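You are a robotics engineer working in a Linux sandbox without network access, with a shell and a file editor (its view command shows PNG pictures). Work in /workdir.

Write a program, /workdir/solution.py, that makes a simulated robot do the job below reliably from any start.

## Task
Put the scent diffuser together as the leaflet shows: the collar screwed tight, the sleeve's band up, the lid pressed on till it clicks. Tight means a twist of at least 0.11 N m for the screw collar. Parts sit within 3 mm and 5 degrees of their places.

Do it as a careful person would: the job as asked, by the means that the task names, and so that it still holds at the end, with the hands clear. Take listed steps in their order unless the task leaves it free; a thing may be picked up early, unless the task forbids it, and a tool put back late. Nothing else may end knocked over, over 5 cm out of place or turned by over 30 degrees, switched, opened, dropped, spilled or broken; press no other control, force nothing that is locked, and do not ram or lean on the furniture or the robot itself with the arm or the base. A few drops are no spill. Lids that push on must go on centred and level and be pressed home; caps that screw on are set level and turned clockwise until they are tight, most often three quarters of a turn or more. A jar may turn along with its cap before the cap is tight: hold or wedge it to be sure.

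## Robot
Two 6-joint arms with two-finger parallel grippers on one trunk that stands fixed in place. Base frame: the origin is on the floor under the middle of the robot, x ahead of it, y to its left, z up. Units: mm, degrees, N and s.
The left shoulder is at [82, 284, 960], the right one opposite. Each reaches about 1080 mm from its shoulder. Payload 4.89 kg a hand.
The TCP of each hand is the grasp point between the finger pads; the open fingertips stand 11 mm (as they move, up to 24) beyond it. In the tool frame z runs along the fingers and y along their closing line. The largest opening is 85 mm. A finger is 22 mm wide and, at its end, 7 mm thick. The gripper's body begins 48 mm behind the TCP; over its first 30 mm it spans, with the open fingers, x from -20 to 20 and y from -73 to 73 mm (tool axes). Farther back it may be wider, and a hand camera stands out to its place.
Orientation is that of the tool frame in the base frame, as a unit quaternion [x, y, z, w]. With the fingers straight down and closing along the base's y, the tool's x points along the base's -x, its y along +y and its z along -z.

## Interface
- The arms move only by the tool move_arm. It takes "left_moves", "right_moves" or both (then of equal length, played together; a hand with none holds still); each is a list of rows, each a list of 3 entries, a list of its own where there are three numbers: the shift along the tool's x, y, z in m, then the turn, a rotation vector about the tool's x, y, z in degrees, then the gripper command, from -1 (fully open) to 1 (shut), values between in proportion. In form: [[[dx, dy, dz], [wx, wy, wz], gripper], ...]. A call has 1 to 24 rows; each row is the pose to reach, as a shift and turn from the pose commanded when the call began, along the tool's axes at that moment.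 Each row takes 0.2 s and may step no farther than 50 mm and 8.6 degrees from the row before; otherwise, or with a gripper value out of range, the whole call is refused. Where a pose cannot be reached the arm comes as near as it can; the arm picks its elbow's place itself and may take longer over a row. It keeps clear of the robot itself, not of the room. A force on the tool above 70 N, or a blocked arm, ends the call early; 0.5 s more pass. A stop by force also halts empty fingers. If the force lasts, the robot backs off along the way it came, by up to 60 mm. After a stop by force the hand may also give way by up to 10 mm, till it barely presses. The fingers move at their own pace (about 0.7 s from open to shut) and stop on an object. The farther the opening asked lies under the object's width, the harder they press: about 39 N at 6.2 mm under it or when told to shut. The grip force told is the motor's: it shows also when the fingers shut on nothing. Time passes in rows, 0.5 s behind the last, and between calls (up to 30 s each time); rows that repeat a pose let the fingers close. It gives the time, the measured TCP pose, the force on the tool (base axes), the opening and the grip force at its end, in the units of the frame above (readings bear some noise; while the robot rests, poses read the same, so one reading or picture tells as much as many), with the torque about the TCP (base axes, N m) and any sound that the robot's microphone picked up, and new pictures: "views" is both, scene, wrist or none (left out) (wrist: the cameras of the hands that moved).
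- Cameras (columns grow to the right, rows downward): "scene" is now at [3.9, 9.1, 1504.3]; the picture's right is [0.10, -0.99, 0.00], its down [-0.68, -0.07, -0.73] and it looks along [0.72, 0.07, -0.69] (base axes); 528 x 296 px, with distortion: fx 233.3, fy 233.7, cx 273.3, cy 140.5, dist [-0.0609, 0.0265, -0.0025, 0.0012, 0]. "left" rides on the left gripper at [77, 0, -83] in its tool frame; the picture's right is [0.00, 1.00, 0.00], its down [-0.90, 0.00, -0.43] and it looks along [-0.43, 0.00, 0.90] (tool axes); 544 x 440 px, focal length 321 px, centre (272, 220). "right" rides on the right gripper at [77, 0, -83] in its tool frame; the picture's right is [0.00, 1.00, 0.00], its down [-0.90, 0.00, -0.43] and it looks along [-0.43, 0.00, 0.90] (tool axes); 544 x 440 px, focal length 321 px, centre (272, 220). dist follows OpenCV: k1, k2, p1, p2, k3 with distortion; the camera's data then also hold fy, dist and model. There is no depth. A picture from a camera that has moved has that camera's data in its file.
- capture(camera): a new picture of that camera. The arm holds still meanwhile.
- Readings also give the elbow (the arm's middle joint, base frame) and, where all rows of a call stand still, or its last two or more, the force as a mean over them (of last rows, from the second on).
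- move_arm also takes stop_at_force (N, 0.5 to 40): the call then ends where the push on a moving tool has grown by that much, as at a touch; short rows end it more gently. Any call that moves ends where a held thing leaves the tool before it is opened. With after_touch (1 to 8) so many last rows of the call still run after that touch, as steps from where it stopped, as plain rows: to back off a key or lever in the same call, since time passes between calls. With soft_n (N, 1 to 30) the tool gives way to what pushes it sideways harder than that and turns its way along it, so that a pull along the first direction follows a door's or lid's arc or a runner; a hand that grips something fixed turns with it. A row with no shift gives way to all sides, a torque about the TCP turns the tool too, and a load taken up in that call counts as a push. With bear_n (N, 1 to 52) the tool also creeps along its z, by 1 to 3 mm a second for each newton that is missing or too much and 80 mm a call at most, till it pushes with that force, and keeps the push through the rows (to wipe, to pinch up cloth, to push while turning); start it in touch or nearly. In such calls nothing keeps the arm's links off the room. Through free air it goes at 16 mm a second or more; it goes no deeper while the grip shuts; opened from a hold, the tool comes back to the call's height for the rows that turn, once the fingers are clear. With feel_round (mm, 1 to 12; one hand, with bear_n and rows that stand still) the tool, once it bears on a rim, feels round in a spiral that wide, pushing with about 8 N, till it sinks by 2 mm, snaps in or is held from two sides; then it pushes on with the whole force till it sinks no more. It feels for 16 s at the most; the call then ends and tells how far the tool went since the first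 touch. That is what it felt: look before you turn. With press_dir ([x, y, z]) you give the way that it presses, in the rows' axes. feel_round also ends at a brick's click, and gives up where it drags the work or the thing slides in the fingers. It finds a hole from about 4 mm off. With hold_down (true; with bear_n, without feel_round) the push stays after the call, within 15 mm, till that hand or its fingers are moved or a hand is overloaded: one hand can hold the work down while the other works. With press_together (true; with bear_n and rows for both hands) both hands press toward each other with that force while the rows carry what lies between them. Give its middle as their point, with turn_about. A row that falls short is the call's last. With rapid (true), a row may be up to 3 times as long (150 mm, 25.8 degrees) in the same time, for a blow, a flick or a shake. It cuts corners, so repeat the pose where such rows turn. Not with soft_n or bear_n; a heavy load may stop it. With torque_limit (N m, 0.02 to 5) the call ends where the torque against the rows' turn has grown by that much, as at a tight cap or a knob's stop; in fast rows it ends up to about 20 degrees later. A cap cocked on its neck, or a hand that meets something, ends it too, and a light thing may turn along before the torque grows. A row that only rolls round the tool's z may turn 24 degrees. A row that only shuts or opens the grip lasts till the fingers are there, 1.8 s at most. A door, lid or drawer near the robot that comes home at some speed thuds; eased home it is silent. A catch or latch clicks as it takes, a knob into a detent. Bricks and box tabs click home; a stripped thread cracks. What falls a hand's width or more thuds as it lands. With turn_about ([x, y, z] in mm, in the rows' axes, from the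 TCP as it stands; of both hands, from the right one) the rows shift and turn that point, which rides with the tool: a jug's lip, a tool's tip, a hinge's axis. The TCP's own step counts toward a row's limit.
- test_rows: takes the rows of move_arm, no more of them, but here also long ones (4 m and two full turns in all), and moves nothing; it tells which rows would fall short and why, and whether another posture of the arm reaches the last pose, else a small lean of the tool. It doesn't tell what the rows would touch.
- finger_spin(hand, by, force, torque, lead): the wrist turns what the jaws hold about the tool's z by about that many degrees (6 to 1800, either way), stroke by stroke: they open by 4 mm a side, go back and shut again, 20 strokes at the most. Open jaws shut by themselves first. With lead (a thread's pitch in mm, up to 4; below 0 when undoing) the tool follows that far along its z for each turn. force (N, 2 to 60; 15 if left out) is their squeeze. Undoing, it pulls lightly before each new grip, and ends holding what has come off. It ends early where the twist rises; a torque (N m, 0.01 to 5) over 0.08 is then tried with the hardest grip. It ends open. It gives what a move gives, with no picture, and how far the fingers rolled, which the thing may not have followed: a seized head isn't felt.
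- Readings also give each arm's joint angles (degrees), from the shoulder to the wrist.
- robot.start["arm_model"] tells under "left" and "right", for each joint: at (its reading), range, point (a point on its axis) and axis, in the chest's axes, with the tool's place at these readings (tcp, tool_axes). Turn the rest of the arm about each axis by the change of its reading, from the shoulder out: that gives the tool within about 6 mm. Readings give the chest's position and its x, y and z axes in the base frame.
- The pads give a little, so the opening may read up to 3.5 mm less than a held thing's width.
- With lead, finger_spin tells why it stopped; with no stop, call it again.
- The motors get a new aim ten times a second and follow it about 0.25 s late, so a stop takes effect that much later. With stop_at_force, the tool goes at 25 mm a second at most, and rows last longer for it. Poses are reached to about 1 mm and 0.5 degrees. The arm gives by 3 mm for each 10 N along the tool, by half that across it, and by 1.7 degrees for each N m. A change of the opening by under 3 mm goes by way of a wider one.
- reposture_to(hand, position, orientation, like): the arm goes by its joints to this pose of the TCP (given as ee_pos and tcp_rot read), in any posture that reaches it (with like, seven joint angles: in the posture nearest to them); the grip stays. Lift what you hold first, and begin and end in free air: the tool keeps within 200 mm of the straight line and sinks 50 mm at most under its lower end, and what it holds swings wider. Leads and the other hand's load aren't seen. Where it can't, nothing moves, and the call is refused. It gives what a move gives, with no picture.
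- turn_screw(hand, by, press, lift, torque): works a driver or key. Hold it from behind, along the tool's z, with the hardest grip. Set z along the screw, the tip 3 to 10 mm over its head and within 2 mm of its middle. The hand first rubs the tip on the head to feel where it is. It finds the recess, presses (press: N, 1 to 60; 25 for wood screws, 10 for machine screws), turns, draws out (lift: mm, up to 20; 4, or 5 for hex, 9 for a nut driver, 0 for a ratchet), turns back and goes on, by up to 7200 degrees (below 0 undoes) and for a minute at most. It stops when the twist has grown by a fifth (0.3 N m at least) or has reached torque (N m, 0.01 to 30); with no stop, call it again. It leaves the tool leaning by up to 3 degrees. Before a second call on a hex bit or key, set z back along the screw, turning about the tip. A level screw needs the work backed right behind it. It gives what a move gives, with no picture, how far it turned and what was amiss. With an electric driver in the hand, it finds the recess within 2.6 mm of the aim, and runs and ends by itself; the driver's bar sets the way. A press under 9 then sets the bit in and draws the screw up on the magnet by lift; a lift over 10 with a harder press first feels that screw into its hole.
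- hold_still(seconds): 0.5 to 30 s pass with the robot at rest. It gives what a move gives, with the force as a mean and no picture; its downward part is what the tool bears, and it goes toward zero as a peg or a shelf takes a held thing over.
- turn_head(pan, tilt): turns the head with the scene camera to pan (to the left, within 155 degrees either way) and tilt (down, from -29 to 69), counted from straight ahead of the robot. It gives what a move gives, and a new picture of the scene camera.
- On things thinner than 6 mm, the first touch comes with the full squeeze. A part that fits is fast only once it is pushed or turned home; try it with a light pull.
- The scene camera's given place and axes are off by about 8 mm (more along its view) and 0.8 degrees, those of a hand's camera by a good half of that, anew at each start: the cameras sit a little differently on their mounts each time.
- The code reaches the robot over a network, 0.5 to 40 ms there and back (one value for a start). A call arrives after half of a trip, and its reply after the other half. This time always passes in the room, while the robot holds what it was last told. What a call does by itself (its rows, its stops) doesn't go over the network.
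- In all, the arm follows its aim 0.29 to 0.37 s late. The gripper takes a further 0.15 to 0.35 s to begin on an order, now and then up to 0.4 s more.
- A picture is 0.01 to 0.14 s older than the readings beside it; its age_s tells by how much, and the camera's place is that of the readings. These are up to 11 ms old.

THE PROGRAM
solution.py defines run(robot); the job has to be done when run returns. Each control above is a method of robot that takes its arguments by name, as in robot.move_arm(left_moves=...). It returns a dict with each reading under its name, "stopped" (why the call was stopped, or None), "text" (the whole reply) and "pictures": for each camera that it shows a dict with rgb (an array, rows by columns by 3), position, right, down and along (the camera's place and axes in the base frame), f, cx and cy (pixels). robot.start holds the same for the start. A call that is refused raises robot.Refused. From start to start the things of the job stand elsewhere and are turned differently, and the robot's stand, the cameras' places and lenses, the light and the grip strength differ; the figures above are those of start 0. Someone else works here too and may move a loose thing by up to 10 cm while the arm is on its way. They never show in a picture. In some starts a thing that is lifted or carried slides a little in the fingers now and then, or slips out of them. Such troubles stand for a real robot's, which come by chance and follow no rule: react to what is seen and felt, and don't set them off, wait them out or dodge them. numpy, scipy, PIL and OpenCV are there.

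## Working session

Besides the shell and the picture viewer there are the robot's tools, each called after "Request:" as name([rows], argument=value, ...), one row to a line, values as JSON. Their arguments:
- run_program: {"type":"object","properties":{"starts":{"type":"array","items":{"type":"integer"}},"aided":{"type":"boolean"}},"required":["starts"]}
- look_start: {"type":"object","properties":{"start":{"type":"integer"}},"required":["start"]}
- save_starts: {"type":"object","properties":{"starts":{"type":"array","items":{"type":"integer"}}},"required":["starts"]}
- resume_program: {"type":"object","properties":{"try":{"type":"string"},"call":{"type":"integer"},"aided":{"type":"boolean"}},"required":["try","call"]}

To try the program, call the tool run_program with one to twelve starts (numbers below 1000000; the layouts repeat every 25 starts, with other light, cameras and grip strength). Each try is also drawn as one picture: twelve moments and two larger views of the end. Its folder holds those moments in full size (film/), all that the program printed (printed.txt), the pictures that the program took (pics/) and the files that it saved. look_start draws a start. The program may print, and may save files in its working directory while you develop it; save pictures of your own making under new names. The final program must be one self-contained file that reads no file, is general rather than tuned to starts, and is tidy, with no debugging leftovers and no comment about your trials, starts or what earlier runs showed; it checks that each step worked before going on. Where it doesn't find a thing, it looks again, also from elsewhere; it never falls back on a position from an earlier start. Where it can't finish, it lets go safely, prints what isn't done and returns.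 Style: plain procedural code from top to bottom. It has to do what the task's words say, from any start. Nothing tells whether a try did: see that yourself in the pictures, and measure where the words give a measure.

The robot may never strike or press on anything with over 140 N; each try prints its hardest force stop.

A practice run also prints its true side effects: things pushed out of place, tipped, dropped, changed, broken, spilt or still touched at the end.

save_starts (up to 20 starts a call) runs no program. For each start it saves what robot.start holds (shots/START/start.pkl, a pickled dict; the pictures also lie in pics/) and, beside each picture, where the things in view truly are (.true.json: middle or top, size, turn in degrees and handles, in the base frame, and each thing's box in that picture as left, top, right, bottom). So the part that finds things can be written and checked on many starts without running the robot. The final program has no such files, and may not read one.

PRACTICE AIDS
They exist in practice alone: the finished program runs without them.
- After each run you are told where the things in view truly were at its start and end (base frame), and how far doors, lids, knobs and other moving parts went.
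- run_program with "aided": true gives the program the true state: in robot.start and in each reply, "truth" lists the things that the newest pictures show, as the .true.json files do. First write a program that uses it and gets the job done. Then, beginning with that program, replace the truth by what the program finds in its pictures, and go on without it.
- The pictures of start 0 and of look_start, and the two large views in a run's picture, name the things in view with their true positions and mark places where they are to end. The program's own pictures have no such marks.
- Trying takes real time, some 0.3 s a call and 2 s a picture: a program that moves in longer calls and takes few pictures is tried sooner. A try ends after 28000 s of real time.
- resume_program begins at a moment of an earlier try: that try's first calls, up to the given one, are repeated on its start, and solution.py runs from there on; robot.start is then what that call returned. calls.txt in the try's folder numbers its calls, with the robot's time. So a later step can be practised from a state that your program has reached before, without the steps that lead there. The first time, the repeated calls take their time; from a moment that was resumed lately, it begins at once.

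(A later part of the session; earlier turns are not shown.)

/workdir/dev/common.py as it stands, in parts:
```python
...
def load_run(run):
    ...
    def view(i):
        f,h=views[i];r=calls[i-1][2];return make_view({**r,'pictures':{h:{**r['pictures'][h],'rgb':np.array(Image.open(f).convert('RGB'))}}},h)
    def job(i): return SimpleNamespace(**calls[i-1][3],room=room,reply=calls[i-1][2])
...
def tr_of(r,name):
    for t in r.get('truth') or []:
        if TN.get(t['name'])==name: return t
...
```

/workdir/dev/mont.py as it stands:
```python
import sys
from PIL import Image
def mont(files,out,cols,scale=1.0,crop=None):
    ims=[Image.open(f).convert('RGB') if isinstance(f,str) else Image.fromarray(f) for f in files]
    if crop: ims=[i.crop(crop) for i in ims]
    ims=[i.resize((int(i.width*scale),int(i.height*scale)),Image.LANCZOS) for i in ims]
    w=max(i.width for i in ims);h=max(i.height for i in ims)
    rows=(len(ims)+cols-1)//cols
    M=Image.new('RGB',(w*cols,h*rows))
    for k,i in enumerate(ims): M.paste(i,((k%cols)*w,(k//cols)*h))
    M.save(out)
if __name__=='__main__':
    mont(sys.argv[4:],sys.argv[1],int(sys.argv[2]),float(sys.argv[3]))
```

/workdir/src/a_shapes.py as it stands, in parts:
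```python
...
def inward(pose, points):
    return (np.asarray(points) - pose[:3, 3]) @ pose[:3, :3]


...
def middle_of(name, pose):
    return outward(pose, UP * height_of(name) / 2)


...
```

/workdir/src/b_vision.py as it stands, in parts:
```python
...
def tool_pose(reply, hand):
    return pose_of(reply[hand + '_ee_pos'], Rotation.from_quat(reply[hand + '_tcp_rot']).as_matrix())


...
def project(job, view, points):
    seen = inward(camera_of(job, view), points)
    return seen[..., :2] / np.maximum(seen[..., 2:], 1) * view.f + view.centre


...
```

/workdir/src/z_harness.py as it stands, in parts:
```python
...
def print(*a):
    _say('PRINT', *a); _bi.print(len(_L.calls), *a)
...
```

```bash
cd /workdir && cat src/b_vision.py src/c_find.py; cat dev/common.py
```

```text
# ---------------------------------------------------------------- pictures

def make_view(reply, hand):
    """A hand camera's picture with all that is needed to measure in it."""
    picture = reply['pictures'][hand]
    u, _, v = np.linalg.svd(np.array([picture['right'], picture['down'], picture['along']]).T)
    rgb = picture['rgb'].astype(np.float32)
    tone = cv2.GaussianBlur(rgb, (0, 0), 0.6) / (cv2.GaussianBlur(rgb.mean(2), (0, 0), 8)[..., None] + 15)
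    dx, dy = (cv2.Sobel(tone, cv2.CV_32F, a, 1 - a, scale=1 / 8) for a in (1, 0))
    slopes = np.dstack([(dx * dx).mean(2), 2 * (dx * dy).mean(2), (dy * dy).mean(2)])
    return SimpleNamespace(hand=hand, given=pose_of(picture['position'], u @ v), f=picture['f'],
                           centre=np.array([picture['cx'], picture['cy']]), rgb=picture['rgb'], tone=tone,
                           slopes=cv2.GaussianBlur(slopes, (0, 0), 0.8), tool=tool_pose(reply, hand),
                           gap=reply[hand + '_finger_gap'], load=None)


def tool_pose(reply, hand):
    return pose_of(reply[hand + '_ee_pos'], Rotation.from_quat(reply[hand + '_tcp_rot']).as_matrix())


def camera_of(job, view):
    return view.given @ job.mount[view.hand]


def project(job, view, points):
    seen = inward(camera_of(job, view), points)
    return seen[..., :2] / np.maximum(seen[..., 2:], 1) * view.f + view.centre


def rays(view, camera, pixels):
    return unit(np.c_[(pixels - view.centre) / view.f, np.ones(len(pixels))] @ camera[:3, :3].T)


def sample(image, pixels):
    """The image's values between its pixels; zero outside it."""
    shape = pixels.shape[:-1] + image.shape[2:]
    if not pixels.size:
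        return np.zeros(shape)
    where = pixels.reshape(len(pixels), -1, 2).astype(np.float32)
    return cv2.remap(image, where, None, cv2.INTER_LINEAR).reshape(shape)


def clear_of_fingers(job, view):
    """One where the picture shows the room and zero where it shows the gripper or its load."""
    half, tip = view.gap / 2, fingertip(view.gap)
    pad = [(11, half, tip), (11, half + 7, tip), (11, half, tip - 38), (11, half + 14, tip - 38)]
    link = [(12, half, tip - 38), (12, half + 16, tip - 34), (16, 14, -85), (16, 73, -85), (16, half + 33, -52)]
    hulls = [np.vstack([np.multiply(piece, (1, side, 1)), np.multiply(piece, (-1, side, 1))])
             for piece, side in product((pad, link), (1, -1))]
    mask = np.ones(view.rgb.shape[:2], np.float32)
    for corners in hulls + ([] if view.load is None else [view.load]):
        pixels = project(job, view, outward(view.tool, corners))
        cv2.fillConvexPoly(mask, cv2.convexHull(pixels.astype(np.int32)), 0)
    return cv2.erode(mask, np.ones((5, 5)), borderValue=0)


def feature_pairs(views):
    """Spots that two pictures have in common, for every pair of pictures."""
    sift = cv2.SIFT_create(contrastThreshold=0.015, enable_precise_upscale=True)
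    spots = [sift.detectAndCompute(cv2.cvtColor(view.rgb, cv2.COLOR_RGB2GRAY), None) for view in views]
    pairs = []
    for (a, (keys_a, marks_a)), (b, (keys_b, marks_b)) in combinations(zip(views, spots), 2):
        if min(len(keys_a), len(keys_b)) < 5 or np.linalg.norm((a.given - b.given)[:3, 3]) < 30:
            continue
        both = np.array([keys_a[best.queryIdx].pt + keys_b[best.trainIdx].pt
                         for best, second in cv2.BFMatcher().knnMatch(marks_a, marks_b, k=2)
                         if best.distance < 0.65 * second.distance and keys_a[best.queryIdx].size < 8]).reshape(-1, 4)
        both = both[np.linalg.norm(both[:, :2] - both[:, 2:], axis=1) > 4]
        both = both[abs(ray_miss(np.eye(4), a, b, both)) < 12]
        if len(both) >= 5:
            pairs.append((a, b, both))
    return pairs


def ray_miss(mount, a, b, both):
    """By how many pixels the two rays to each common spot miss each other."""
    first, second = a.given @ mount, b.given @ mount
    baseline = unit((second - first)[:3, 3])
    ray_a, ray_b = rays(a, first, both[:, :2]), rays(b, second, both[:, 2:])
    across_a, across_b = np.cross(baseline, ray_a), np.cross(baseline, ray_b)
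    return a.f * (across_a * ray_b).sum(1) / np.sqrt((across_a ** 2 + across_b ** 2).sum(1))


def calibrate(job, hand, views):
    """Finds how the camera really sits on its mount; gives the heights of the spots that it used."""
    pairs = feature_pairs([view for view in views if view.hand == hand])
    spread = np.array([5, 5, 5, 0.6, 0.6, 0.6])

    def misses(step):
        return np.concatenate([ray_miss(nudge(step), *pair) / 0.4 for pair in pairs] + [step / spread])

    fit = least_squares(misses, np.zeros(6), loss='soft_l1', x_scale=spread)
    fit = least_squares(misses, fit.x, loss='cauchy', x_scale=spread)
    job.mount[hand] = nudge(fit.x)
    job.mount_weight[hand] = fit.jac.T @ fit.jac / 4 + np.diag(spread ** -2.0)


# ---------------------------------------------------------------- fitting shapes to edges

def visible_edges(job, view, name, pose, others):
    """The edge points of a thing that this view shows, and the edges' normals in the picture."""
    eye = camera_of(job, view)[:3, 3]
    edges = outline(name, inward(pose, eye))
    points, tangents = outward(pose, edges[:, :3]), edges[:, 3:] @ pose[:3, :3].T
    pixels = project(job, view, points)
    along = project(job, view, points + tangents) - pixels
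    shown = sample(clear_of_fingers(job, view), pixels) > 0.99
    sight = points[:, None] + unit(eye - points)[:, None] * np.arange(2, 130, 1.6)[:, None]
    for other, where in {**others, name: pose}.items():
        if np.linalg.norm((where - pose)[:3, 3]) < 200:
            shown[shown] = distance_to(other, where, sight[shown]).min(1, initial=1) > -0.4
    return points[shown], unit(along[shown, ::-1] * [-1, 1])


def edge_strength(job, view, points, normals):
    """From zero to one: how clear an edge the picture has at these points, across these normals."""
    slopes = sample(view.slopes, project(job, view, points))
    nx, ny = normals.T
    across = slopes[..., 0] * nx * nx + slopes[..., 1] * nx * ny + slopes[..., 2] * ny * ny
    contrast = np.maximum(2 * across - slopes[..., 0] - slopes[..., 2], 0)
    return contrast / (contrast + 0.03 ** 2)


def edge_offsets(job, view, points, normals, reach):
    """How far along its normal the picture's edge lies from each point, and how much that counts."""
    steps = np.arange(-reach - 1, reach + 1.01, 0.5)
    profile = sample(view.tone, project(job, view, points)[:, None] + normals[:, None] * steps[:, None])
    slope = np.sqrt(((profile[:, 2:] - profile[:, :-2]) ** 2).mean(2))
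    before, here, after = slope[:, :-2], slope[:, 1:-1], slope[:, 2:]
    peaks = here * (here > before) * (here >= after) * np.exp(-(steps[2:-2] / reach) ** 2)
    best = np.arange(len(points)), peaks.argmax(1)
    between = 0.25 * (before - after)[best] / np.minimum((before + after - 2 * here)[best], -1e-6)
    weight = (peaks[best] > 0) * here[best] ** 2 / (here[best] ** 2 + 0.06 ** 2)
    return steps[2:-2][best[1]] + np.clip(between, -0.5, 0.5), weight


def edge_equations(job, view, name, pose, others, pivot, reach):
    """Weighted linear equations for a nudge of the thing about the pivot and of the camera on its mount."""
    points, normals = visible_edges(job, view, name, pose, others)
    offsets, weight = edge_offsets(job, view, points, normals, reach)
    camera = camera_of(job, view)
    seen = inward(camera, points)
    pull = view.f / seen[:, 2:] * np.c_[normals, -(normals * seen[:, :2]).sum(1) / seen[:, 2]]
    pull_there = pull @ camera[:3, :3].T @ pivot[:3, :3]
    rows = np.c_[pull_there, np.radians(np.cross(inward(pivot, points), pull_there)),
                 -pull, -np.radians(np.cross(seen, pull)), offsets]
    return rows * np.sqrt(weight / (1 + (3 * offsets / reach) ** 2))[:, None]


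def refine(job, views, name, pose, others, freedom, axes=np.eye(3)):
    """Draws a pose onto the pictures' edges; freedom tells how far it may shift and turn about the axes."""
    total, stiffness = np.zeros(6), np.diag(np.maximum(freedom, 1e-3) ** -2.0)
    for reach in (3, 2.5, 2, 1.5, 1.5):
        pivot = pose_of(middle_of(name, pose), axes)
        rows = np.vstack([edge_equations(job, view, name, pose, others, pivot, reach) for view in views])
        step = np.linalg.solve(rows[:, :6].T @ rows[:, :6] + stiffness, rows[:, :6].T @ rows[:, 12] - stiffness @ total)
        total += step
        pose = pivot @ nudge(step) @ np.linalg.inv(pivot) @ pose
    return pose


def best_nudge(job, views, name, pose, others, choices, axes=np.eye(3)):
    """Tries all combinations of the choices for the six ways to move and gives the pose that fits best."""
    steps = np.array(list(product(*choices)), float)
    turns = Rotation.from_rotvec(steps[:, 3:], degrees=True).as_matrix()
    pivot = pose_of(middle_of(name, pose), axes)
    score = np.zeros(len(steps))
    for view in views:
        points, normals = visible_edges(job, view, name, pose, others)
        moved = inward(pivot, points) @ turns.transpose(0, 2, 1) + steps[:, None, :3]
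        score += edge_strength(job, view, outward(pivot, moved), normals).sum(1)
    return pivot @ nudge(steps[score.argmax()]) @ np.linalg.inv(pivot) @ pose


def support(job, views, name, pose, others):
    """The share of a thing's edges that the pictures bear out."""
    found = np.concatenate([edge_strength(job, view, *visible_edges(job, view, name, pose, others)) for view in views])
    return found.sum() / (len(found) + 10)


def calibrate_on_parts(job, hand, views, things):
    """Fits a camera's mount and the places of the standing things to its pictures, all together."""
    size = 6 * len(things) + 6
    drift = np.zeros(size)
    prior = np.diag(np.tile([0.01, 0.01, 0.01, 1e6, 1e6, 0.01], len(things) + 1))
    prior[-6:, -6:] = job.mount_weight[hand]
    for reach in (5, 4, 3, 2, 1.5, 1.5):
        normal, target = prior.copy(), -prior @ drift
        pivots = [pose_of(middle_of(name, pose)) for name, pose in things.items()]
        for (k, name), view in product(enumerate(things), views):
            rows = edge_equations(job, view, name, things[name], things, pivots[k], reach)
            columns = np.r_[6 * k:6 * k + 6, size - 6:size]
            normal[np.ix_(columns, columns)] += rows[:, :12].T @ rows[:, :12]
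            target[columns] += rows[:, :12].T @ rows[:, 12]
        steps = np.linalg.solve(normal, target)
        drift += steps
        for name, pivot, step in zip(things, pivots, steps.reshape(-1, 6)):
            things[name] = pivot @ nudge(step) @ np.linalg.inv(pivot) @ things[name]
        job.mount[hand] = job.mount[hand] @ nudge(steps[-6:])


# ---------------------------------------------------------------- finding things

# Colours as ranges of log(red / green), log(green / blue), their difference and log(brightness),
# each counted from the table's own.
COLOURS = {
    'table': [(-0.045, 0.045), (-0.06, 0.06), (-1, 1), (-1.0, 0.5)],
    'wood': [(0.055, 0.24), (0.02, 0.38), (-0.16, 0.07), (-1.3, 0.5)],
    'red': [(0.0, 1.5), (-0.3, 0.6), (0.08, 1.5), (-3, -0.25)],
    'brass': [(-0.15, 0.3), (0.15, 1.5), (-1.5, -0.19), (-1.6, 1.5)],
    'white': [(-0.16, -0.035), (-0.2, -0.04), (-0.06, 0.1), (-0.8, 1.5)],
    'teal': [(-0.5, -0.13), (-0.2, 0), (-0.4, -0.04), (-1.2, 0.6)],
}
# The leans at which each thing can rest on the table.
LEANS = {'base': [0], 'block': [0], 'flask': [0, 90], 'nozzle': [0, 95], 'collar': [0, 90, 180],
         'sleeve': [0, 90, 180], 'lid': [0, 90, 155, 180]}
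NOZZLE_IN_BLOCK = 7  # height of the nozzle's foot over the table
SURE = 0.56  # the share of its edges that must show for a thing to count as seen
CELL, CELLS, LEVELS = 4, 240, 32  # the grid in which things are sought


def tints(view):
    logs = np.log(cv2.GaussianBlur(view.rgb.astype(np.float32), (0, 0), 1) + 8)
    red, blue = logs[..., 0] - logs[..., 1], logs[..., 1] - logs[..., 2]
    return np.dstack([red, blue, red - blue, logs.mean(2)])


def table_tint(views):
    """The commonest warm colour in these pictures, which is the table's."""
    pixels = np.vstack([tints(view)[::3, ::3].reshape(-1, 4) for view in views])
    pixels = pixels[(pixels[:, 0] + pixels[:, 1] > 0.15) & (pixels[:, 3] > 3.6)]
    counts, reds, blues = np.histogram2d(pixels[:, 0], pixels[:, 1], 60, [(-0.15, 0.45), (-0.1, 0.5)])
    i, j = np.unravel_index(cv2.GaussianBlur(counts, (0, 0), 2).argmax(), counts.shape)
    return np.median(pixels[np.hypot(pixels[:, 0] - reds[i], pixels[:, 1] - blues[j]) < 0.05], 0)


def colour_mask(job, view, colour):
    low, high = np.transpose(COLOURS[colour])
    tint = tints(view) - job.tint[view.hand]
    return ((tint > low) & (tint < high)).all(2).astype(np.float32)


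def colour_votes(job, views, colour, levels):
    """For each cell of the grid: how many views show it in this colour, and how many show it at all."""
    votes = np.zeros((levels, CELLS, CELLS, 2), np.float32)
    for view in views:
        clear = clear_of_fingers(job, view)
        image = np.dstack([colour_mask(job, view, colour) * clear, clear])
        lens = np.array([[view.f, 0, view.centre[0]], [0, view.f, view.centre[1]], [0, 0, 1]])
        matrix = lens @ np.linalg.inv(camera_of(job, view))[:3]
        for level in range(levels):
            plane = np.c_[matrix[:, :2] * CELL, matrix @ [*job.corner, job.table + level * CELL, 1]]
            ahead = plane[2, 0] * np.arange(CELLS) + plane[2, 1] * np.arange(CELLS)[:, None] + plane[2, 2] > 1
            votes[level] += ahead[..., None] * cv2.warpPerspective(
                image, plane, (CELLS, CELLS), flags=cv2.INTER_LINEAR | cv2.WARP_INVERSE_MAP)
    return votes[..., 0], votes[..., 1]


def grid_points(job):
    return job.corner + CELL * np.dstack(np.meshgrid(np.arange(CELLS), np.arange(CELLS)))


def map_table(job, views):
    """Notes for each cell how far it lies from anything that is neither bare table nor a known thing."""
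    shown, seen = (votes[0] for votes in colour_votes(job, views, 'table', 1))
    bare = (shown > 0.9) & (shown > 0.3 * seen)
    points = np.dstack([grid_points(job), np.full((CELLS, CELLS), job.table + 3)])
    for name, pose in job.things.items():
        bare |= distance_to(name, pose, points) < 22
    bare = cv2.morphologyEx(bare.astype(np.uint8), cv2.MORPH_CLOSE, np.ones((5, 5)))
    job.room = CELL * cv2.distanceTransform(bare, cv2.DIST_L2, 5)


def room_at(job, points):
    i, j = np.moveaxis(np.clip((points[..., :2] - job.corner) / CELL + 0.5, 0, CELLS - 1).astype(int), -1, 0)
    return job.room[j, i]


def resting(name, tilt, heading):
    """The pose in which a thing rests at this lean with its middle over the origin."""
    pose = pose_of(rotation=turn('yz', tilt, heading))
    lowest = outward(pose, outline(name, UP)[:, :3])[:, 2].min() if tilt else -NOZZLE_IN_BLOCK * (name == 'nozzle')
    return shifted(pose, [*-middle_of(name, pose)[:2], -lowest])


def stencil(name, pose):
    """Grid cells within the pieces that have a thing's main colour, and cells in a shell around the thing."""
    cells = np.mgrid[-17:18, -17:18, 0:LEVELS].reshape(3, -1).T
    x, y, z = inward(pose, cells * CELL).T
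    inside, gap = False, np.inf
    for form, half, bottom, top, colour in SHAPES[name]:
        if colour and half > 3:
            beyond = np.maximum(np.hypot(x, y) - half, np.maximum(bottom - z, z - top))
            inside |= (beyond < -1) & (colour == SHAPES[name][0][4])
            gap = np.minimum(gap, beyond - 0.2 * half * (form == 'square'))
    order = np.random.default_rng(0).permutation
    return order(cells[inside])[:100], order(cells[(gap > 5) & (gap < 11)])[:150]


def proposals(job, views, name, others, tilts):
    """Resting poses of a thing that fit the colours in the views, each with a score, the best first."""
    shown, seen = colour_votes(job, views, SHAPES[name][0][4], LEVELS)
    share = np.pad((shown / (seen + 0.3)) ** 3, [(0, 0), (17, 17), (17, 17)])
    vacant = np.ones((CELLS, CELLS), bool)
    for other, pose in others.items():
        if {name, other} != {'block', 'nozzle'}:
            reach = 55 if other == 'base' else 22
            vacant &= np.linalg.norm(grid_points(job) - middle_of(other, pose)[:2], axis=2) > reach
    found = []
    for tilt in tilts:
        poses = [resting(name, tilt, heading) for heading in (range(0, 360, 20) if tilt % 180 else [0])]
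        scores = []
        for pose in poses:
            inside, around = (np.mean([share[k, 17 + j:17 + j + CELLS, 17 + i:17 + i + CELLS] for i, j, k in cells], 0)
                              for cells in stencil(name, pose))
            scores.append(inside - around)
        scores = np.array(scores) * vacant
        for _ in range(3):
            k, j, i = np.unravel_index(scores.argmax(), scores.shape)
            pose = shifted(poses[k], [*(job.corner + CELL * np.array([i, j])), job.table])
            found.append((scores[k, j, i], pose))
            if tilt == 90:
                found.append((scores[k, j, i], shifted(poses[(k + 9) % 18], (pose - poses[k])[:3, 3])))
            scores[:, max(j - 8, 0):j + 9, max(i - 8, 0):i + 9] = -1
    return sorted(found, key=lambda entry: -entry[0])


def fit_resting(job, views, name, pose, others, play):
    """The pose within this play of a resting thing that fits the pictures best."""
    shifts = np.arange(-play, play + 0.1, 1.5)
    lying = 5 < lean(pose) < 175
    square = any(form == 'square' for form, *_ in SHAPES[name])
    angles = (-12, -6, 0, 6, 12) if lying else range(-45, 45, 9) if square and play > 6 else [0]
    tried = [best_nudge(job, views, name, spun(name, pose, angle), others, [shifts, shifts, [0], [0], [0], [0]])
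             for angle in angles]
    pose = max(tried, key=lambda one: support(job, views, name, one, others))
    return refine(job, views, name, pose, others, [5, 5, 2, 3 * lying, 3 * lying, 10])


def search(job, views, name, tilts):
    """Where a thing rests on the table according to these views, or None."""
    others = without(job.things, name)
    best, best_merit = None, 0
    for score, pose in proposals(job, views, name, others, tilts)[:8]:
        if score > 0.15:
            pose = fit_resting(job, views, name, pose, others, 9)
            share = support(job, views, name, pose, others)
            if share > SURE and share + score / 3 > best_merit:
                best, best_merit = pose, share + score / 3
    return best
import sys,pickle,glob,time;sys.path.insert(0,'/workdir/dev')
for f in sorted(glob.glob('/workdir/src/[a-y]_*.py')): exec(compile(open(f).read(),f,'exec'))
from mont import mont
from PIL import Image
np.set_printoptions(precision=2,suppress=True,linewidth=170)
TN={'diffuser base':'base','square flask':'flask','mist nozzle':'nozzle','drying block':'block','screw collar':'collar','diffuser sleeve':'sleeve','diffuser lid':'lid'}
def truth_of(r,T=None):
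    T={} if T is None else T
    for t in r.get('truth',[]):
        if t['name'] in TN: T[TN[t['name']]]=pose_of([*t['centre'][:2],t['foot_top_z'][0]],turn('z',t['yaw']))
    return T
def survey(S):
    st,vs=pickle.load(open(f'/workdir/runs/011_start{S}/views.pkl','rb'));T=truth_of(st);V=[]
    for h,r,c in vs: truth_of(c,T);V.append(make_view({**r,'pictures':c['pictures']},h))
    job=SimpleNamespace(mount={h:np.eye(4) for h in SIDE},mount_weight={})
    return job,V,T
def vec(P): return np.r_[P[:3,3],Rotation.from_matrix(P[:3,:3]).as_rotvec(degrees=True)]
def overlay(job,view,things,name=None,Z=4,half=50,mask=False):
    im=(255*(view.rgb/255)**.65).astype(np.uint8)
    if mask: im=(im*(.6+.4*clear_of_fingers(job,view)[...,None])).astype(np.uint8)
    im=Image.fromarray(im)
    if name: o=(project(job,view,middle_of(name,things[name]))-half).astype(int);im=im.crop((*o,*(o+2*half)))
    else: o=np.zeros(2)
    im=np.array(im.resize((int(im.width*Z),int(im.height*Z)),Image.BICUBIC))
    for n in ([name] if name else things):
        P,N=visible_edges(job,view,n,things[n],things)
        for u in project(job,view,P):
            q=((u-o+.5)*Z-.5).round().astype(int)
            if 0<=q[0]<im.shape[1]-1 and 0<=q[1]<im.shape[0]-1: im[q[1]:q[1]+1+(Z>2),q[0]:q[0]+1+(Z>2)]=(0,255,0)
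    return im[::-1,::-1].copy()
CAM=pose_of([77,0,-83],turn('yz',25.45,0).T@np.array([[0,-1,0],[1,0,0],[0,0,1.]]))
def fileview(f,gap=85):
    import json
    c=json.load(open(f[:-4]+'.json'));c['rgb']=np.array(Image.open(f).convert('RGB'));h='left' if 'left' in f else 'right'
    T=pose_of(c['position'],np.array([c['right'],c['down'],c['along']]).T)@np.linalg.inv(CAM)
    return make_view({'pictures':{h:c},h+'_ee_pos':T[:3,3],h+'_tcp_rot':Rotation.from_matrix(T[:3,:3]).as_quat(),h+'_finger_gap':gap},h)
import json,os
def load_run(run):
    run=glob.glob(f'/workdir/runs/{run}*')[0];calls,room=pickle.load(open(run+'/calls.pkl','rb'));idx={}
    for f in glob.glob(run+'/pics/*.json'):
        if 'true' not in f: idx.setdefault(tuple(json.load(open(f))['position']),[]).append(f[:-5]+'.png')
    views={};used={}
    for i,(n,k,r,st) in enumerate(calls,1):
        for h,p in r['pictures'].items():
            if h in SIDE:
                key=tuple(np.round(p['position'],1).tolist());fs=sorted(idx[key],key=lambda f:int(os.path.basename(f).split('_')[0]));u=used[key]=used.get(key,-1)+1
                views[i]=(fs[min(u,len(fs)-1)],h)
    def view(i):
        f,h=views[i];r=calls[i-1][2];return make_view({**r,'pictures':{h:{**r['pictures'][h],'rgb':np.array(Image.open(f).convert('RGB'))}}},h)
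    def job(i): return SimpleNamespace(**calls[i-1][3],room=room,reply=calls[i-1][2])
    return SimpleNamespace(calls=calls,views=views,view=view,job=job,dir=run)
def tr_of(r,name):
    for t in r.get('truth') or []:
        if TN.get(t['name'])==name: return t
def held_log(R):
    for i,(n,k,r,st) in enumerate(R.calls,1):
        if st and st['held'] and n=='move_arm':
            h='left' if 'left_moves' in k else 'right';t=tr_of(r,st['held']);T=tool_pose(r,h)
            yield i,h,st['held'],r,t,(inward(T,t['centre'])-middle_of(st['held'],st['grasp']) if t else None)
```

```bash
cd /workdir && head -60 runs/014_start0/log.txt | cut -c1-200; echo; grep -v "call right\|twist" runs/014_start0/log.txt | tail -15 | cut -c1-200; grep -n "torque grew" runs/014_start2/calls.txt | head -3 | cut -c1-900; ls runs/014_start2
```

```text
 22    46 search base [ 0.3  1.3 -0. ] lean 0.0/0 yaw 0.0 0.57 (3s)
 22    46 search block None False 
 22    46 search sleeve [-0.1  2.4  2. ] lean 0.0/0 0.57 
 22    46 search flask [0.8 0.8 0.5] lean 0.0/0 yaw 1.0 0.64 
 22    46 search collar [1.2 0.9 0.9] lean 0.0/0 0.62 
 22    46 search lid [1.3 0.5 0.4] lean 0.0/0 0.58 
 22    46 search nozzle None False 
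 30    73 calibrate_on_parts right [  1.52 -28.03  16.43  -2.78  -0.29   0.25] ba[ 0.7  1.2 -1.9] sl[0.1 1.9 0.2] fl[ 0.7  0.8 -0.3] co[ 1.3  0.6 -0.4] li[ 1.1  0.8 -2.1] 
 39    95 calibrate_on_parts left [-0.84  2.01  5.03  0.22  0.43  0.49] ba[ 0.2  1.1 -0.5] sl[0.9 0.6 0.4] fl[ 0.7  0.6 -0. ] co[0.9 1.  0.9] li[0.9 0.5 0.6] 
 39    95 plan_transfer flask ('left', array([-19.,   5.])) 
 43   105 measure base [-0.   1.1 -0.5] lean 0.0/0 yaw -0.3 0.79 
 45   109 measure flask [ 1.4 -0.1 -1.2] lean 0.0/0 yaw 0.3 0.81 
 52   120 pick_up flask [ 1.6 -0.7 -1.2] lean 0.2/0 yaw 0.2 gap 31.9 
 55   125 follow_slide flask False [ 1.2 -1.4 -1.5] lean 0.2/1 yaw 0.1 0.72 
 55   125 measure base [-0.3  1.2 -0.4] lean 0.0/0 yaw 0.1 0.79 
 61   133 follow_slide flask False [ 0.9 -1.1 -1.7] lean 0.2/0 yaw -0.4 0.75 
 62   136    call left [884.2, 3.4, 822.7] F [1.5, -1.0, -1.2] T [-0.04, -0.02, 0.03] gap 31.9  the force on the tool changed by 
 63   137 follow_slide flask False [ 1.1 -0.6 -1.1] lean 0.2/0 yaw -0.4 0.71 
 64   140    call left [884.4, 2.7, 804.8] F [-0.2, -0.1, 0.9] T [0.02, 0.0, -0.01] gap 31.9  it sank and bears again, or is h {'bear_n': 8, 'feel_round': 3}
 64   140 insert flask off seat [-0.3  -0.95 -0.85] 
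 70   151 measure base [ 0.5  0.5 -0.4] lean 0.0/0 yaw -0.5 0.73 
 70   151 check_seat flask True off [0.28 0.33 0.11] truth [ 0.7  0.9 -0. ] lean 0.5/0 yaw 0.1 
 80   171 search nozzle [0.7 0.9 0.2] lean 0.0/0 0.59 
 80   171 plan_transfer nozzle ('left', array([345.,  10.])) 
 82   176 measure nozzle [0.5 0.5 0.3] lean 0.0/0 0.62 
 86   184 pick_up nozzle [ 0.5 -0.4  0.3] lean 0.1/1 gap 11.9 
 89   190 follow_slide nozzle False [ 0.2 -0.7  0. ] lean 0.4/0 0.39 
 89   190 measure base [ 0.5  0.5 -1.1] lean 0.0/0 yaw -0.1 0.79 
 92   194 follow_slide nozzle True [ 8.3 -4.6 -9. ] lean 7.8/0 0.54 
 95   198 follow_slide nozzle False [ 9.3 -4.3 -7.6] lean 0.5/8 0.54 
 95   198 measure base [ 0.4  0.3 -0.6] lean 0.0/0 yaw 0.4 0.74 
101   205 follow_slide nozzle False [ 9.4 -4.7 -7.9] lean 0.5/8 0.55 
106   213    call left [870.3, 10.9, 864.9] F [1.3, -0.1, -0.7] T [0.0, -0.02, -0.02] gap 11.9  the force on the tool changed by 
107   214 follow_slide nozzle True [ 3.7 -1.5 -3. ] lean 5.5/8 0.58 
110   219 follow_slide nozzle False [ 3.9 -1.9 -3.1] lean 0.3/2 0.49 
110   219 measure base [ 0.6  0.6 -1. ] lean 0.0/0 yaw -0.1 0.78 
116   225 follow_slide nozzle False [ 3.4 -1.6 -3.6] lean 0.2/2 0.50 
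122   236    call left [878.0, 6.7, 848.8] F [1.5, 0.1, 1.6] T [-0.04, -0.03, 0.0] gap 11.9  the force on the tool changed by 
122   236 insert nozzle off seat [ 0.4  -0.44 -2.06] 
128   247 measure base [ 0.3  0.6 -0.6] lean 0.0/0 yaw -0.0 0.74 
128   247 check_seat nozzle True off [ 0.87 -0.64  0.49] truth [0.2 0.  0.2] lean 0.4/0 
128   247 plan_transfer collar ('left', array([75., 10.])) 
130   252 measure collar [1.  1.5 0.4] lean 0.0/0 0.77 
134   260 pick_up collar [ 1.1  1.5 -0.6] lean 0.1/0 gap 27.6 
137   267 follow_slide collar False [ 1.7 -0.6 -0.1] lean 0.2/0 0.76 
137   267 measure base [ 0.3  0.5 -0.6] lean 0.0/0 yaw 0.2 0.75 
142   273 follow_slide collar False [ 1.3 -0.  -0.2] lean 0.2/0 0.75 
143   278    call left [882.4, 4.0, 844.0] F [1.0, 0.0, 0.9] T [-0.02, -0.04, -0.03] gap 27.6  the force on the tool changed by 
144   279 follow_slide collar False [ 1.  -0.6 -0.1] lean 0.0/0 0.62 
145   296    call left [883.1, 3.6, 839.7] F [-1.0, 0.1, 7.0] T [0.07, -0.02, 0.02] gap 27.6   {'bear_n': 8, 'feel_round': 3}
145   296 insert collar off seat [ 1.48 -0.64 -1.44] 
151   308 measure base [ 0.2  0.8 -0.3] lean 0.0/0 yaw -0.8 0.75 
151   308 check_seat collar True off [ 0.21 -0.02  0.31] truth [0.4 0.8 0.7] lean 0.5/0 
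151   308 plan_strokes ('left', 8, np.int64(30), np.int64(110)) 
159   324    call left [883.3, 4.1, 840.6] F [-0.4, -1.4, 7.2] T [-0.08, 0.02, 0.02] gap 28.0   {'bear_n': 8}
164   335    call left [883.5, 4.3, 840.5] F [-0.8, -2.1, 7.7] T [-0.15, 0.06, 0.03] gap 27.7   {'bear_n': 8}
169   347    call left [883.4, 4.9, 840.1] F [-1.6, -1.6, 8.0] T [-0.02, 0.04, 0.02] gap 28.1   {'bear_n': 8}
174   358    call left [883.0, 4.9, 839.7] F [-1.1, -1.3, 7.9] T [-0.11, 0.05, 0.0] gap 28.1   {'bear_n': 8}
180   370    call left [883.2, 5.1, 839.0] F [-1.2, -2.5, 7.7] T [0.0, 0.05, 0.02] gap 27.7   {'bear_n': 8}
187   384    call left [883.6, 4.9, 838.0] F [-0.7, -1.6, 8.4] T [-0.07, 0.06, -0.01] gap 28.0   {'bear_n': 8}

436   729    call left [882.3, 2.3, 835.2] F [1.7, -0.5, -0.5] T [-0.02, -0.07, -0.1] gap 28.0  the torque grew by the amount as {'bear_n': 8}
437   732    call left [882.7, 2.3, 835.0] F [-0.4, -0.6, 1.3] T [-0.02, -0.02, -0.03] gap 28.0  the torque grew by the amount as {'bear_n': 8}
449   745    call left [882.3, 2.6, 835.2] F [0.0, -0.4, 0.8] T [-0.03, -0.08, -0.14] gap 27.6  the torque grew by the amount as {'bear_n': 8}
450   748    call left [882.4, 2.6, 835.0] F [-0.3, 0.7, 1.0] T [-0.02, -0.02, -0.02] gap 27.6  the torque grew by the amount as {'bear_n': 8}
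459   759    call left [882.8, 2.4, 834.8] F [1.1, -0.5, -0.5] T [-0.05, -0.05, -0.14] gap 28.0  the torque grew by the amount as {'bear_n': 8}
460   760    call left [883.1, 2.5, 834.7] F [-0.1, 0.7, -0.2] T [0.02, 0.0, 0.03] gap 28.0  the torque grew by the amount as {'bear_n': 8}
469   771    call left [882.1, 2.4, 834.0] F [0.5, 0.3, 0.8] T [-0.01, -0.06, -0.05] gap 28.1  the torque grew by the amount as {'bear_n': 8}
470   773    call left [882.1, 2.3, 834.0] F [0.4, -0.1, 1.1] T [0.03, 0.06, -0.04] gap 28.1  the torque grew by the amount as {'bear_n': 8}
479   784    call left [882.6, 3.0, 833.6] F [1.3, -0.1, 0.1] T [0.01, 0.04, -0.08] gap 27.8  the torque grew by the amount as {'bear_n': 8}
480   786    call left [882.8, 2.9, 833.4] F [0.5, -0.1, 0.1] T [-0.01, -0.04, -0.05] gap 27.8  the torque grew by the amount as {'bear_n': 8}
487   794 PRINT Setback: the collar does not get tight
489   798 plan_strokes ('left', 8, np.int64(30), np.int64(110)) 
489   798 PRINT Setback: there is no free way for the hand
491   802 PRINT Not done: tighten, sleeve, lid, press
493   808 END cpu 25
calls.pkl
calls.txt
film
film.png
log.txt
pics
printed.txt
solution.py
```

```bash
cd /workdir && cat > dev/e1.py <<'E'
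exec(open('dev/common.py').read())
for run in ('014_start0','014_start2','014_start6'):
    R=load_run(run); print(run); last=None
    for i,(n,k,r,st) in enumerate(R.calls,1):
        if st and st['held'] and n=='move_arm':
            h='left' if 'left_moves' in k else 'right';t=tr_of(r,st['held']);T=tool_pose(r,h)
            if t:
                c=inward(T,t['centre'])
                print(' ',i,st['held'],c.round(1),'tilt',t['tilt'],'belief',middle_of(st['held'],st['grasp']).round(1),'gap',r[h+'_finger_gap'])
R=load_run('014_start2')
print(R.calls[178][2]['text'][:1500]); print(R.calls[178][2]['stopped'])
print([t for t in R.calls[120][2]['truth'] if 'collar' in t['name']])
E
python3 dev/e1.py
```

```text
014_start0
  53 flask [ 1.8 -0.5 21. ] tilt 0 belief [ 0.6  0.  22.9] gap 31.9
  54 flask [ 1.6 -0.1 21.3] tilt 1 belief [ 0.6  0.  22.9] gap 31.9
  55 flask [ 2.2  0.2 21.2] tilt 1 belief [ 0.6  0.  22.9] gap 31.9
  56 flask [ 1.5 -0.5 21. ] tilt 1 belief [ 0.6  0.  22.9] gap 31.9
  57 flask [ 1.5 -0.5 21. ] tilt 1 belief [ 0.6  0.  22.9] gap 31.9
  58 flask [ 2.1 -0.3 21.5] tilt 1 belief [ 0.6  0.  22.9] gap 31.9
  59 flask [ 2.4 -0.3 21.5] tilt 0 belief [ 0.6  0.  22.9] gap 31.9
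  60 flask [ 1.8  0.4 20.9] tilt 0 belief [ 0.6  0.  22.9] gap 31.9
  61 flask [ 1.9  0.2 21. ] tilt 0 belief [ 0.6  0.  22.9] gap 31.9
  62 flask [ 1.7 -0.4 21.6] tilt 0 belief [ 0.6  0.  22.9] gap 31.9
  63 flask [ 1.7 -0.4 21.6] tilt 0 belief [ 0.6  0.  22.9] gap 31.9
  64 flask [ 2.1  0.  21.7] tilt 1 belief [ 0.6  0.  22.9] gap 31.9
  87 nozzle [ 4.9  0.1 40. ] tilt 0 belief [ 4.2  0.  39.5] gap 11.9
  88 nozzle [ 5.  -0.5 39.5] tilt 0 belief [ 4.2  0.  39.5] gap 11.9
  89 nozzle [ 4.8  0.5 39.5] tilt 0 belief [ 4.2  0.  39.5] gap 11.9
  90 nozzle [ 4.4 -0.6 39.4] tilt 0 belief [ 4.2  0.  39.5] gap 11.9
  91 nozzle [ 5.5  0.2 39.9] tilt 0 belief [ 4.2  0.  39.5] gap 11.9
  92 nozzle [ 5.6  0.2 40. ] tilt 0 belief [ 4.2  0.  39.5] gap 11.9
  93 nozzle [ 5.4 -0.1 39.5] tilt 0 belief [-2.3  0.  50.5] gap 11.9
  94 nozzle [ 4.8 -0.2 39.4] tilt 8 belief [-2.3  0.  50.5] gap 11.9
  95 nozzle [ 5.1 -0.5 40.1] tilt 8 belief [-2.3  0.  50.5] gap 11.9
  96 nozzle [ 4.6 -0.5 40.1] tilt 7 belief [-2.3  0.  50.5] gap 11.9
  97 nozzle [ 4.7 -0.6 40.1] tilt 7 belief [-2.3  0.  50.5] gap 11.9
  98 nozzle [ 5.1 -0.5 39.8] tilt 7 belief [-2.3  0.  50.5] gap 11.9
  99 nozzle [ 5.1 -0.2 39.2] tilt 8 belief [-2.3  0.  50.5] gap 11.9
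  100 nozzle [ 5.3 -0.2 39.8] tilt 8 belief [-2.3  0.  50.5] gap 11.9
  101 nozzle [ 5.2 -0.2 39.7] tilt 8 belief [-2.3  0.  50.5] gap 11.9
  102 nozzle [ 4.9 -0.3 39.8] tilt 7 belief [-2.3  0.  50.5] gap 11.9
  103 nozzle [ 4.6 -0.5 39.7] tilt 7 belief [-2.3  0.  50.5] gap 11.9
  104 nozzle [ 4.6 -0.4 39.8] tilt 7 belief [-2.3  0.  50.5] gap 11.9
  105 nozzle [ 4.4 -0.3 40.3] tilt 8 belief [-2.3  0.  50.5] gap 11.9
  106 nozzle [ 4.3 -0.4 39.4] tilt 8 belief [-2.3  0.  50.5] gap 11.9
  107 nozzle [ 4.3 -0.4 39.6] tilt 8 belief [-2.3  0.  50.5] gap 11.9
  108 nozzle [ 4.4 -0.  39.3] tilt 8 belief [ 1.4  0.  43.7] gap 11.9
  109 nozzle [ 4.9  0.1 39.6] tilt 2 belief [ 1.4  0.  43.7] gap 11.9
  110 nozzle [ 5.  -0.1 39.7] tilt 2 belief [ 1.4  0.  43.7] gap 11.9
  111 nozzle [ 4.8 -0.1 39.8] tilt 2 belief [ 1.4  0.  43.7] gap 11.9
  112 nozzle [ 4.8 -0.2 39.8] tilt 2 belief [ 1.4  0.  43.7] gap 11.9
  113 nozzle [ 4.5  0.1 39.9] tilt 2 belief [ 1.4  0.  43.7] gap 11.9
  114 nozzle [ 5.2 -0.2 39.9] tilt 2 belief [ 1.4  0.  43.7] gap 11.9
  115 nozzle [ 4.3 -0.2 39.4] tilt 2 belief [ 1.4  0.  43.7] gap 11.9
  116 nozzle [ 4.3 -0.1 39.4] tilt 2 belief [ 1.4  0.  43.7] gap 11.9
  117 nozzle [ 4.3 -0.1 39.4] tilt 2 belief [ 1.4  0.  43.7] gap 11.9
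  118 nozzle [ 4.3 -0.4 39.6] tilt 2 belief [ 1.4  0.  43.7] gap 11.9
  119 nozzle [ 5.  -0.2 39.5] tilt 2 belief [ 1.4  0.  43.7] gap 11.9
  120 nozzle [ 5.   0.4 39.6] tilt 2 belief [ 1.4  0.  43.7] gap 11.9
  121 nozzle [ 4.9 -0.5 39.4] tilt 2 belief [ 1.4  0.  43.7] gap 11.9
  122 nozzle [ 4.9 -0.1 39.7] tilt 2 belief [ 1.4  0.  43.7] gap 11.9
  135 collar [ 2.8 -0.2 20.4] tilt 0 belief [ 1.1  0.  21.1] gap 27.6
  136 collar [ 2.9  0.4 20.9] tilt 0 belief [ 1.1  0.  21.1] gap 27.6
  137 collar [ 2.9  0.3 20.7] tilt 0 belief [ 1.1  0.  21.1] gap 27.6
  138 collar [ 2.9  0.3 20.6] tilt 0 belief [ 1.1  0.  21.1] gap 27.6
  139 collar [ 2.7 -0.4 20.9] tilt 0 belief [ 1.1  0.  21.1] gap 27.6
  140 collar [ 2.8 -0.3 21.2] tilt 0 belief [ 1.1  0.  21.1] gap 27.6
  141 collar [ 2.2 -0.3 20.4] tilt 0 belief [ 1.1  0.  21.1] gap 27.6
  142 collar [ 2.4 -0.2 20.7] tilt 0 belief [ 1.1  0.  21.1] gap 27.6
  143 collar [ 2.2  0.3 20.9] tilt 0 belief [ 1.1  0.  21.1] gap 27.6
  144 collar [ 2.2  0.4 20.8] tilt 0 belief [ 1.1  0.  21.1] gap 27.6
  145 collar [ 2.6 -0.4 19.6] tilt 0 belief [ 1.1  0.  21.1] gap 27.6
014_start2
  59 flask [ 1.7 -0.2 21.5] tilt 0 belief [ 0.2  0.  22.5] gap 31.9
  60 flask [ 1.4 -0.  22.1] tilt 0 belief [ 0.2  0.  22.5] gap 31.9
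  61 flask [ 1.3 -0.  21.8] tilt 0 belief [ 0.2  0.  22.5] gap 31.9
  62 flask [ 1.3 -0.  21.9] tilt 0 belief [ 0.2  0.  22.5] gap 31.9
  63 flask [ 1.3 -0.  21.9] tilt 0 belief [ 0.2  0.  22.5] gap 31.9
  64 flask [ 1.3  0.  21.6] tilt 0 belief [ 0.2  0.  22.5] gap 31.9
  65 flask [ 1.3  0.1 21.4] tilt 0 belief [ 0.2  0.  22.5] gap 31.9
  66 flask [ 1.1 -0.2 21.8] tilt 0 belief [ 0.2  0.  22.5] gap 31.9
  67 flask [ 1.  -0.1 21.8] tilt 0 belief [ 0.2  0.  22.5] gap 31.9
  68 flask [ 0.9 -0.2 21.5] tilt 0 belief [ 0.2  0.  22.5] gap 31.9
  69 flask [ 1.  -0.4 22.2] tilt 0 belief [ 0.2  0.  22.5] gap 31.9
  70 flask [ 1.  -0.2 22.1] tilt 0 belief [ 0.2  0.  22.5] gap 31.9
  71 flask [ 1.3 -0.5 22.2] tilt 0 belief [ 0.2  0.  22.5] gap 31.9
  72 flask [ 1.2  0.6 22. ] tilt 0 belief [ 0.2  0.  22.5] gap 31.9
  84 nozzle [ 6.9 -0.3 39.6] tilt 0 belief [ 5.8  0.  39.8] gap 11.8
  85 nozzle [ 7.1  0.1 40.2] tilt 0 belief [ 5.8  0.  39.8] gap 11.8
  86 nozzle [ 7.1 -0.  40. ] tilt 0 belief [ 5.8  0.  39.8] gap 11.8
  87 nozzle [ 6.5  0.  40.3] tilt 0 belief [ 5.8  0.  39.8] gap 11.8
  88 nozzle [ 7.3 -0.3 40.2] tilt 0 belief [ 5.8  0.  39.8] gap 11.8
  89 nozzle [ 6.3 -0.5 39.4] tilt 0 belief [ 5.8  0.  39.8] gap 11.8
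  90 nozzle [ 6.4 -0.5 39.4] tilt 0 belief [ 5.8  0.  39.8] gap 11.8
  91 nozzle [ 6.7 -0.5 39.6] tilt 0 belief [ 5.8  0.  39.8] gap 11.8
  92 nozzle [ 6.9 -0.2 40. ] tilt 0 belief [ 5.8  0.  39.8] gap 11.8
  104 collar [ 0.6 -0.1 20.2] tilt 0 belief [-0.1  0.  21. ] gap 28.0
  105 collar [ 1.1  0.4 20. ] tilt 0 belief [-0.1  0.  21. ] gap 28.0
  106 collar [ 1.2  0.4 19.2] tilt 0 belief [-0.1  0.  21. ] gap 28.0
  107 collar [ 1.7 -0.3 19.2] tilt 3 belief [ 1.   0.  18.3] gap 28.0
  108 collar [ 1.2  0.6 19.3] tilt 3 belief [ 1.   0.  18.3] gap 28.0
  109 collar [ 1.8 -0.3 19.3] tilt 3 belief [ 1.   0.  18.3] gap 28.0
  110 collar [ 0.8 -0.4 19.3] tilt 3 belief [ 1.   0.  18.3] gap 28.0
  111 collar [ 0.8 -0.4 19.4] tilt 3 belief [ 1.   0.  18.3] gap 28.0
  112 collar [ 0.8 -0.4 19.5] tilt 3 belief [ 1.   0.  18.3] gap 28.0
  113 collar [ 0.8 -0.7 19.3] tilt 2 belief [ 1.   0.  18.3] gap 28.0
  114 collar [ 1.7 -0.3 19.4] tilt 2 belief [ 1.   0.  18.3] gap 28.0
  115 collar [ 1.3  0.  19.5] tilt 1 belief [ 1.   0.  18.3] gap 28.0
  116 collar [ 1.1  0.4 19.5] tilt 1 belief [ 1.   0.  18.3] gap 28.0
014_start6
  57 flask [ 0.1 -0.1 21.2] tilt 0 belief [ 0.2  0.  22.1] gap 32.1
  58 flask [-0.  -0.2 21.2] tilt 0 belief [ 0.2  0.  22.1] gap 32.1
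  59 flask [-0.1 -0.3 21. ] tilt 0 belief [ 0.2  0.  22.1] gap 32.1
  60 flask [ 0.  -0.3 20.8] tilt 0 belief [ 0.2  0.  22.1] gap 32.1
  61 flask [ 0.7 -0.1 20.9] tilt 0 belief [ 0.2  0.  22.1] gap 32.1
  62 flask [ 0.6 -0.1 20.8] tilt 0 belief [ 0.2  0.  22.1] gap 32.1
  63 flask [-0.1 -0.6 20.5] tilt 0 belief [ 0.2  0.  22.1] gap 32.1
  64 flask [ 0.5  0.5 21.5] tilt 0 belief [ 0.2  0.  22.1] gap 32.1
  65 flask [-0.1  0.2 20.8] tilt 0 belief [ 0.2  0.  22.1] gap 32.1
  66 flask [ 0.   0.1 21.5] tilt 0 belief [ 0.2  0.  22.1] gap 32.1
  67 flask [-0.4  0.4 21. ] tilt 0 belief [ 0.2  0.  22.1] gap 32.1
  103 nozzle [11.4  0.2 38.7] tilt 0 belief [10.9  0.  39.6] gap 12.1
  104 nozzle [12.1 -0.  38.2] tilt 0 belief [10.9  0.  39.6] gap 12.1
  105 nozzle [12.4  0.2 38.8] tilt 0 belief [10.9  0.  39.6] gap 12.1
  106 nozzle [12.4  0.4 38.7] tilt 0 belief [10.9  0.  39.6] gap 12.1
  107 nozzle [11.5  0.5 38.9] tilt 0 belief [10.9  0.  39.6] gap 12.1
  108 nozzle [11.6  0.4 38.6] tilt 0 belief [10.9  0.  39.6] gap 12.1
  109 nozzle [11.4  0.5 38.2] tilt 0 belief [10.9  0.  39.6] gap 12.1
  110 nozzle [11.7  0.5 38.5] tilt 0 belief [10.9  0.  39.6] gap 12.1
  111 nozzle [11.7  0.5 38.7] tilt 0 belief [10.9  0.  39.6] gap 12.1
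  112 nozzle [11.8 -0.2 38.8] tilt 0 belief [12.5  0.  38.2] gap 12.1
  113 nozzle [11.9 -0.5 38.6] tilt 4 belief [12.5  0.  38.2] gap 12.1
  114 nozzle [11.9  0.4 38.4] tilt 4 belief [12.5  0.  38.2] gap 12.1
  115 nozzle [11.6  0.1 39.1] tilt 4 belief [12.5  0.  38.2] gap 12.1
  116 nozzle [11.3  0.1 38.5] tilt 4 belief [12.5  0.  38.2] gap 12.1
  117 nozzle [12.   0.  38.3] tilt 4 belief [12.5  0.  38.2] gap 12.1
  118 nozzle [11.4  0.5 38.4] tilt 4 belief [12.5  0.  38.2] gap 12.1
  130 collar [-0.4 -0.2 18.7] tilt 0 belief [-0.1  0.  19. ] gap 27.4
  131 collar [-0.3  0.  18.1] tilt 0 belief [-0.1  0.  19. ] gap 27.4
  132 collar [-0.3  0.2 18.3] tilt 0 belief [-0.1  0.  19. ] gap 27.4
  133 collar [ 0.5 -0.1 17.7] tilt 0 belief [-0.1  0.  19. ] gap 27.4
  134 collar [ 0.5 -0.1 17.8] tilt 0 belief [-0.1  0.  19. ] gap 27.4
  135 collar [ 0.6 -0.2 17.9] tilt 0 belief [-0.1  0.  19. ] gap 27.4
  136 collar [ 0.5 -0.  17.8] tilt 0 belief [-0.1  0.  19. ] gap 27.4
  137 collar [ 0.1  0.6 18.7] tilt 0 belief [-0.1  0.  19. ] gap 27.4
  138 collar [ 0.   0.6 18.8] tilt 0 belief [-0.1  0.  19. ] gap 27.4
  139 collar [ 0.1  0.4 18.3] tilt 0 belief [-0.1  0.  19. ] gap 27.4
  140 collar [-0.   0.1 18.8] tilt 0 belief [-0.1  0.  19. ] gap 27.4
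  141 collar [-0.2  0.2 18.8] tilt 0 belief [-0.1  0.  19. ] gap 27.4
  142 collar [-0.1  0.3 18.5] tilt 0 belief [-0.1  0.  19. ] gap 27.4
  143 collar [ 0.5  0.3 17.9] tilt 0 belief [-0.1  0.  19. ] gap 27.4
clock: 396.6
left_ee_pos: [431.5, 430.8, 1120.9]
left_tcp_rot: [0.003, 1.0, -0.001, -0.002]
left_force: [-0.3, 0.7, 0.0]
left_wrist_torque: [-0.01, 0.0, 0.01]
left_finger_gap: 85.3
left_finger_force: 0.1
left_joint angles: [-22.8, -19.9, 0.0, 109.3, 89.2, 89.9, -23.1]
left_elbow: [-69.9, 359.1, 1359.4]
right_ee_pos: [785.3, -30.6, 834.2]
right_tcp_rot: [-0.094, 0.996, 0.0, 0.003]
right_force: [-1.5, -0.7, 1.5]
right_wrist_torque: [-0.02, 0.04, -0.18]
right_finger_gap: 27.9
right_finger_force: 36.6
right_joint angles: [18.9, 53.8, 0.0, 56.4, 110.5, 90.0, 8.0]
right_elbow: [380.9, -301.9, 1210.7]
right joints allow a turn about the tool's z of: [160.0, -180.0]
chest position: [0.0, 0.1, 959.8]
chest axes: [[1.0, 0.0, 0.0001], [0.0, 1.0, 0.0], [-0.0001, 0.0, 1.0]]
head pan, tilt: [-2.5, 43.6]
stopped in row 15 (right hand): the torque grew by the amount asked; the commanded pose is now the measured one
stopped in row 15 (right hand): the torque grew by the amount asked; the commanded pose is now the measured one
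[{'name': 'screw collar', 'centre': [784.0, -31.0, 820.0], 'size': [28.0, 28.0, 15.0], 'yaw': 46.0, 'tilt': 0, 'foot_top_z': [813.0, 828.0]}]
```

```bash
cd /workdir && cat > dev/e2.py <<'E'
exec(open('dev/common.py').read())
ims=[]
for run,ids in (('014_start0',(89,92,95,107,137,144)),('014_start2',(86,90,106,108,114,116)),('014_start6',())):
    R=load_run(run)
    if not ids: ids=[i for i in R.views if R.calls[i-1][3]['held']][:]; ids=ids[:1]+ids[3:8]
    for i in ids:
        v=R.view(i);j=R.job(i);t=tr_of(R.calls[i-1][2],j.held)
        c=project(j,v,np.array(t['centre']));o=(c-65).astype(int)
        im=Image.fromarray((255*(v.rgb/255)**.7).astype(np.uint8)).crop((*o,*(o+130))).resize((260,260),Image.BICUBIC)
        ims.append(np.array(im)[::-1,::-1].copy())
mont(ims,'dev/o.png',6)
E
python3 dev/e2.py
```

```text
(no output)
```

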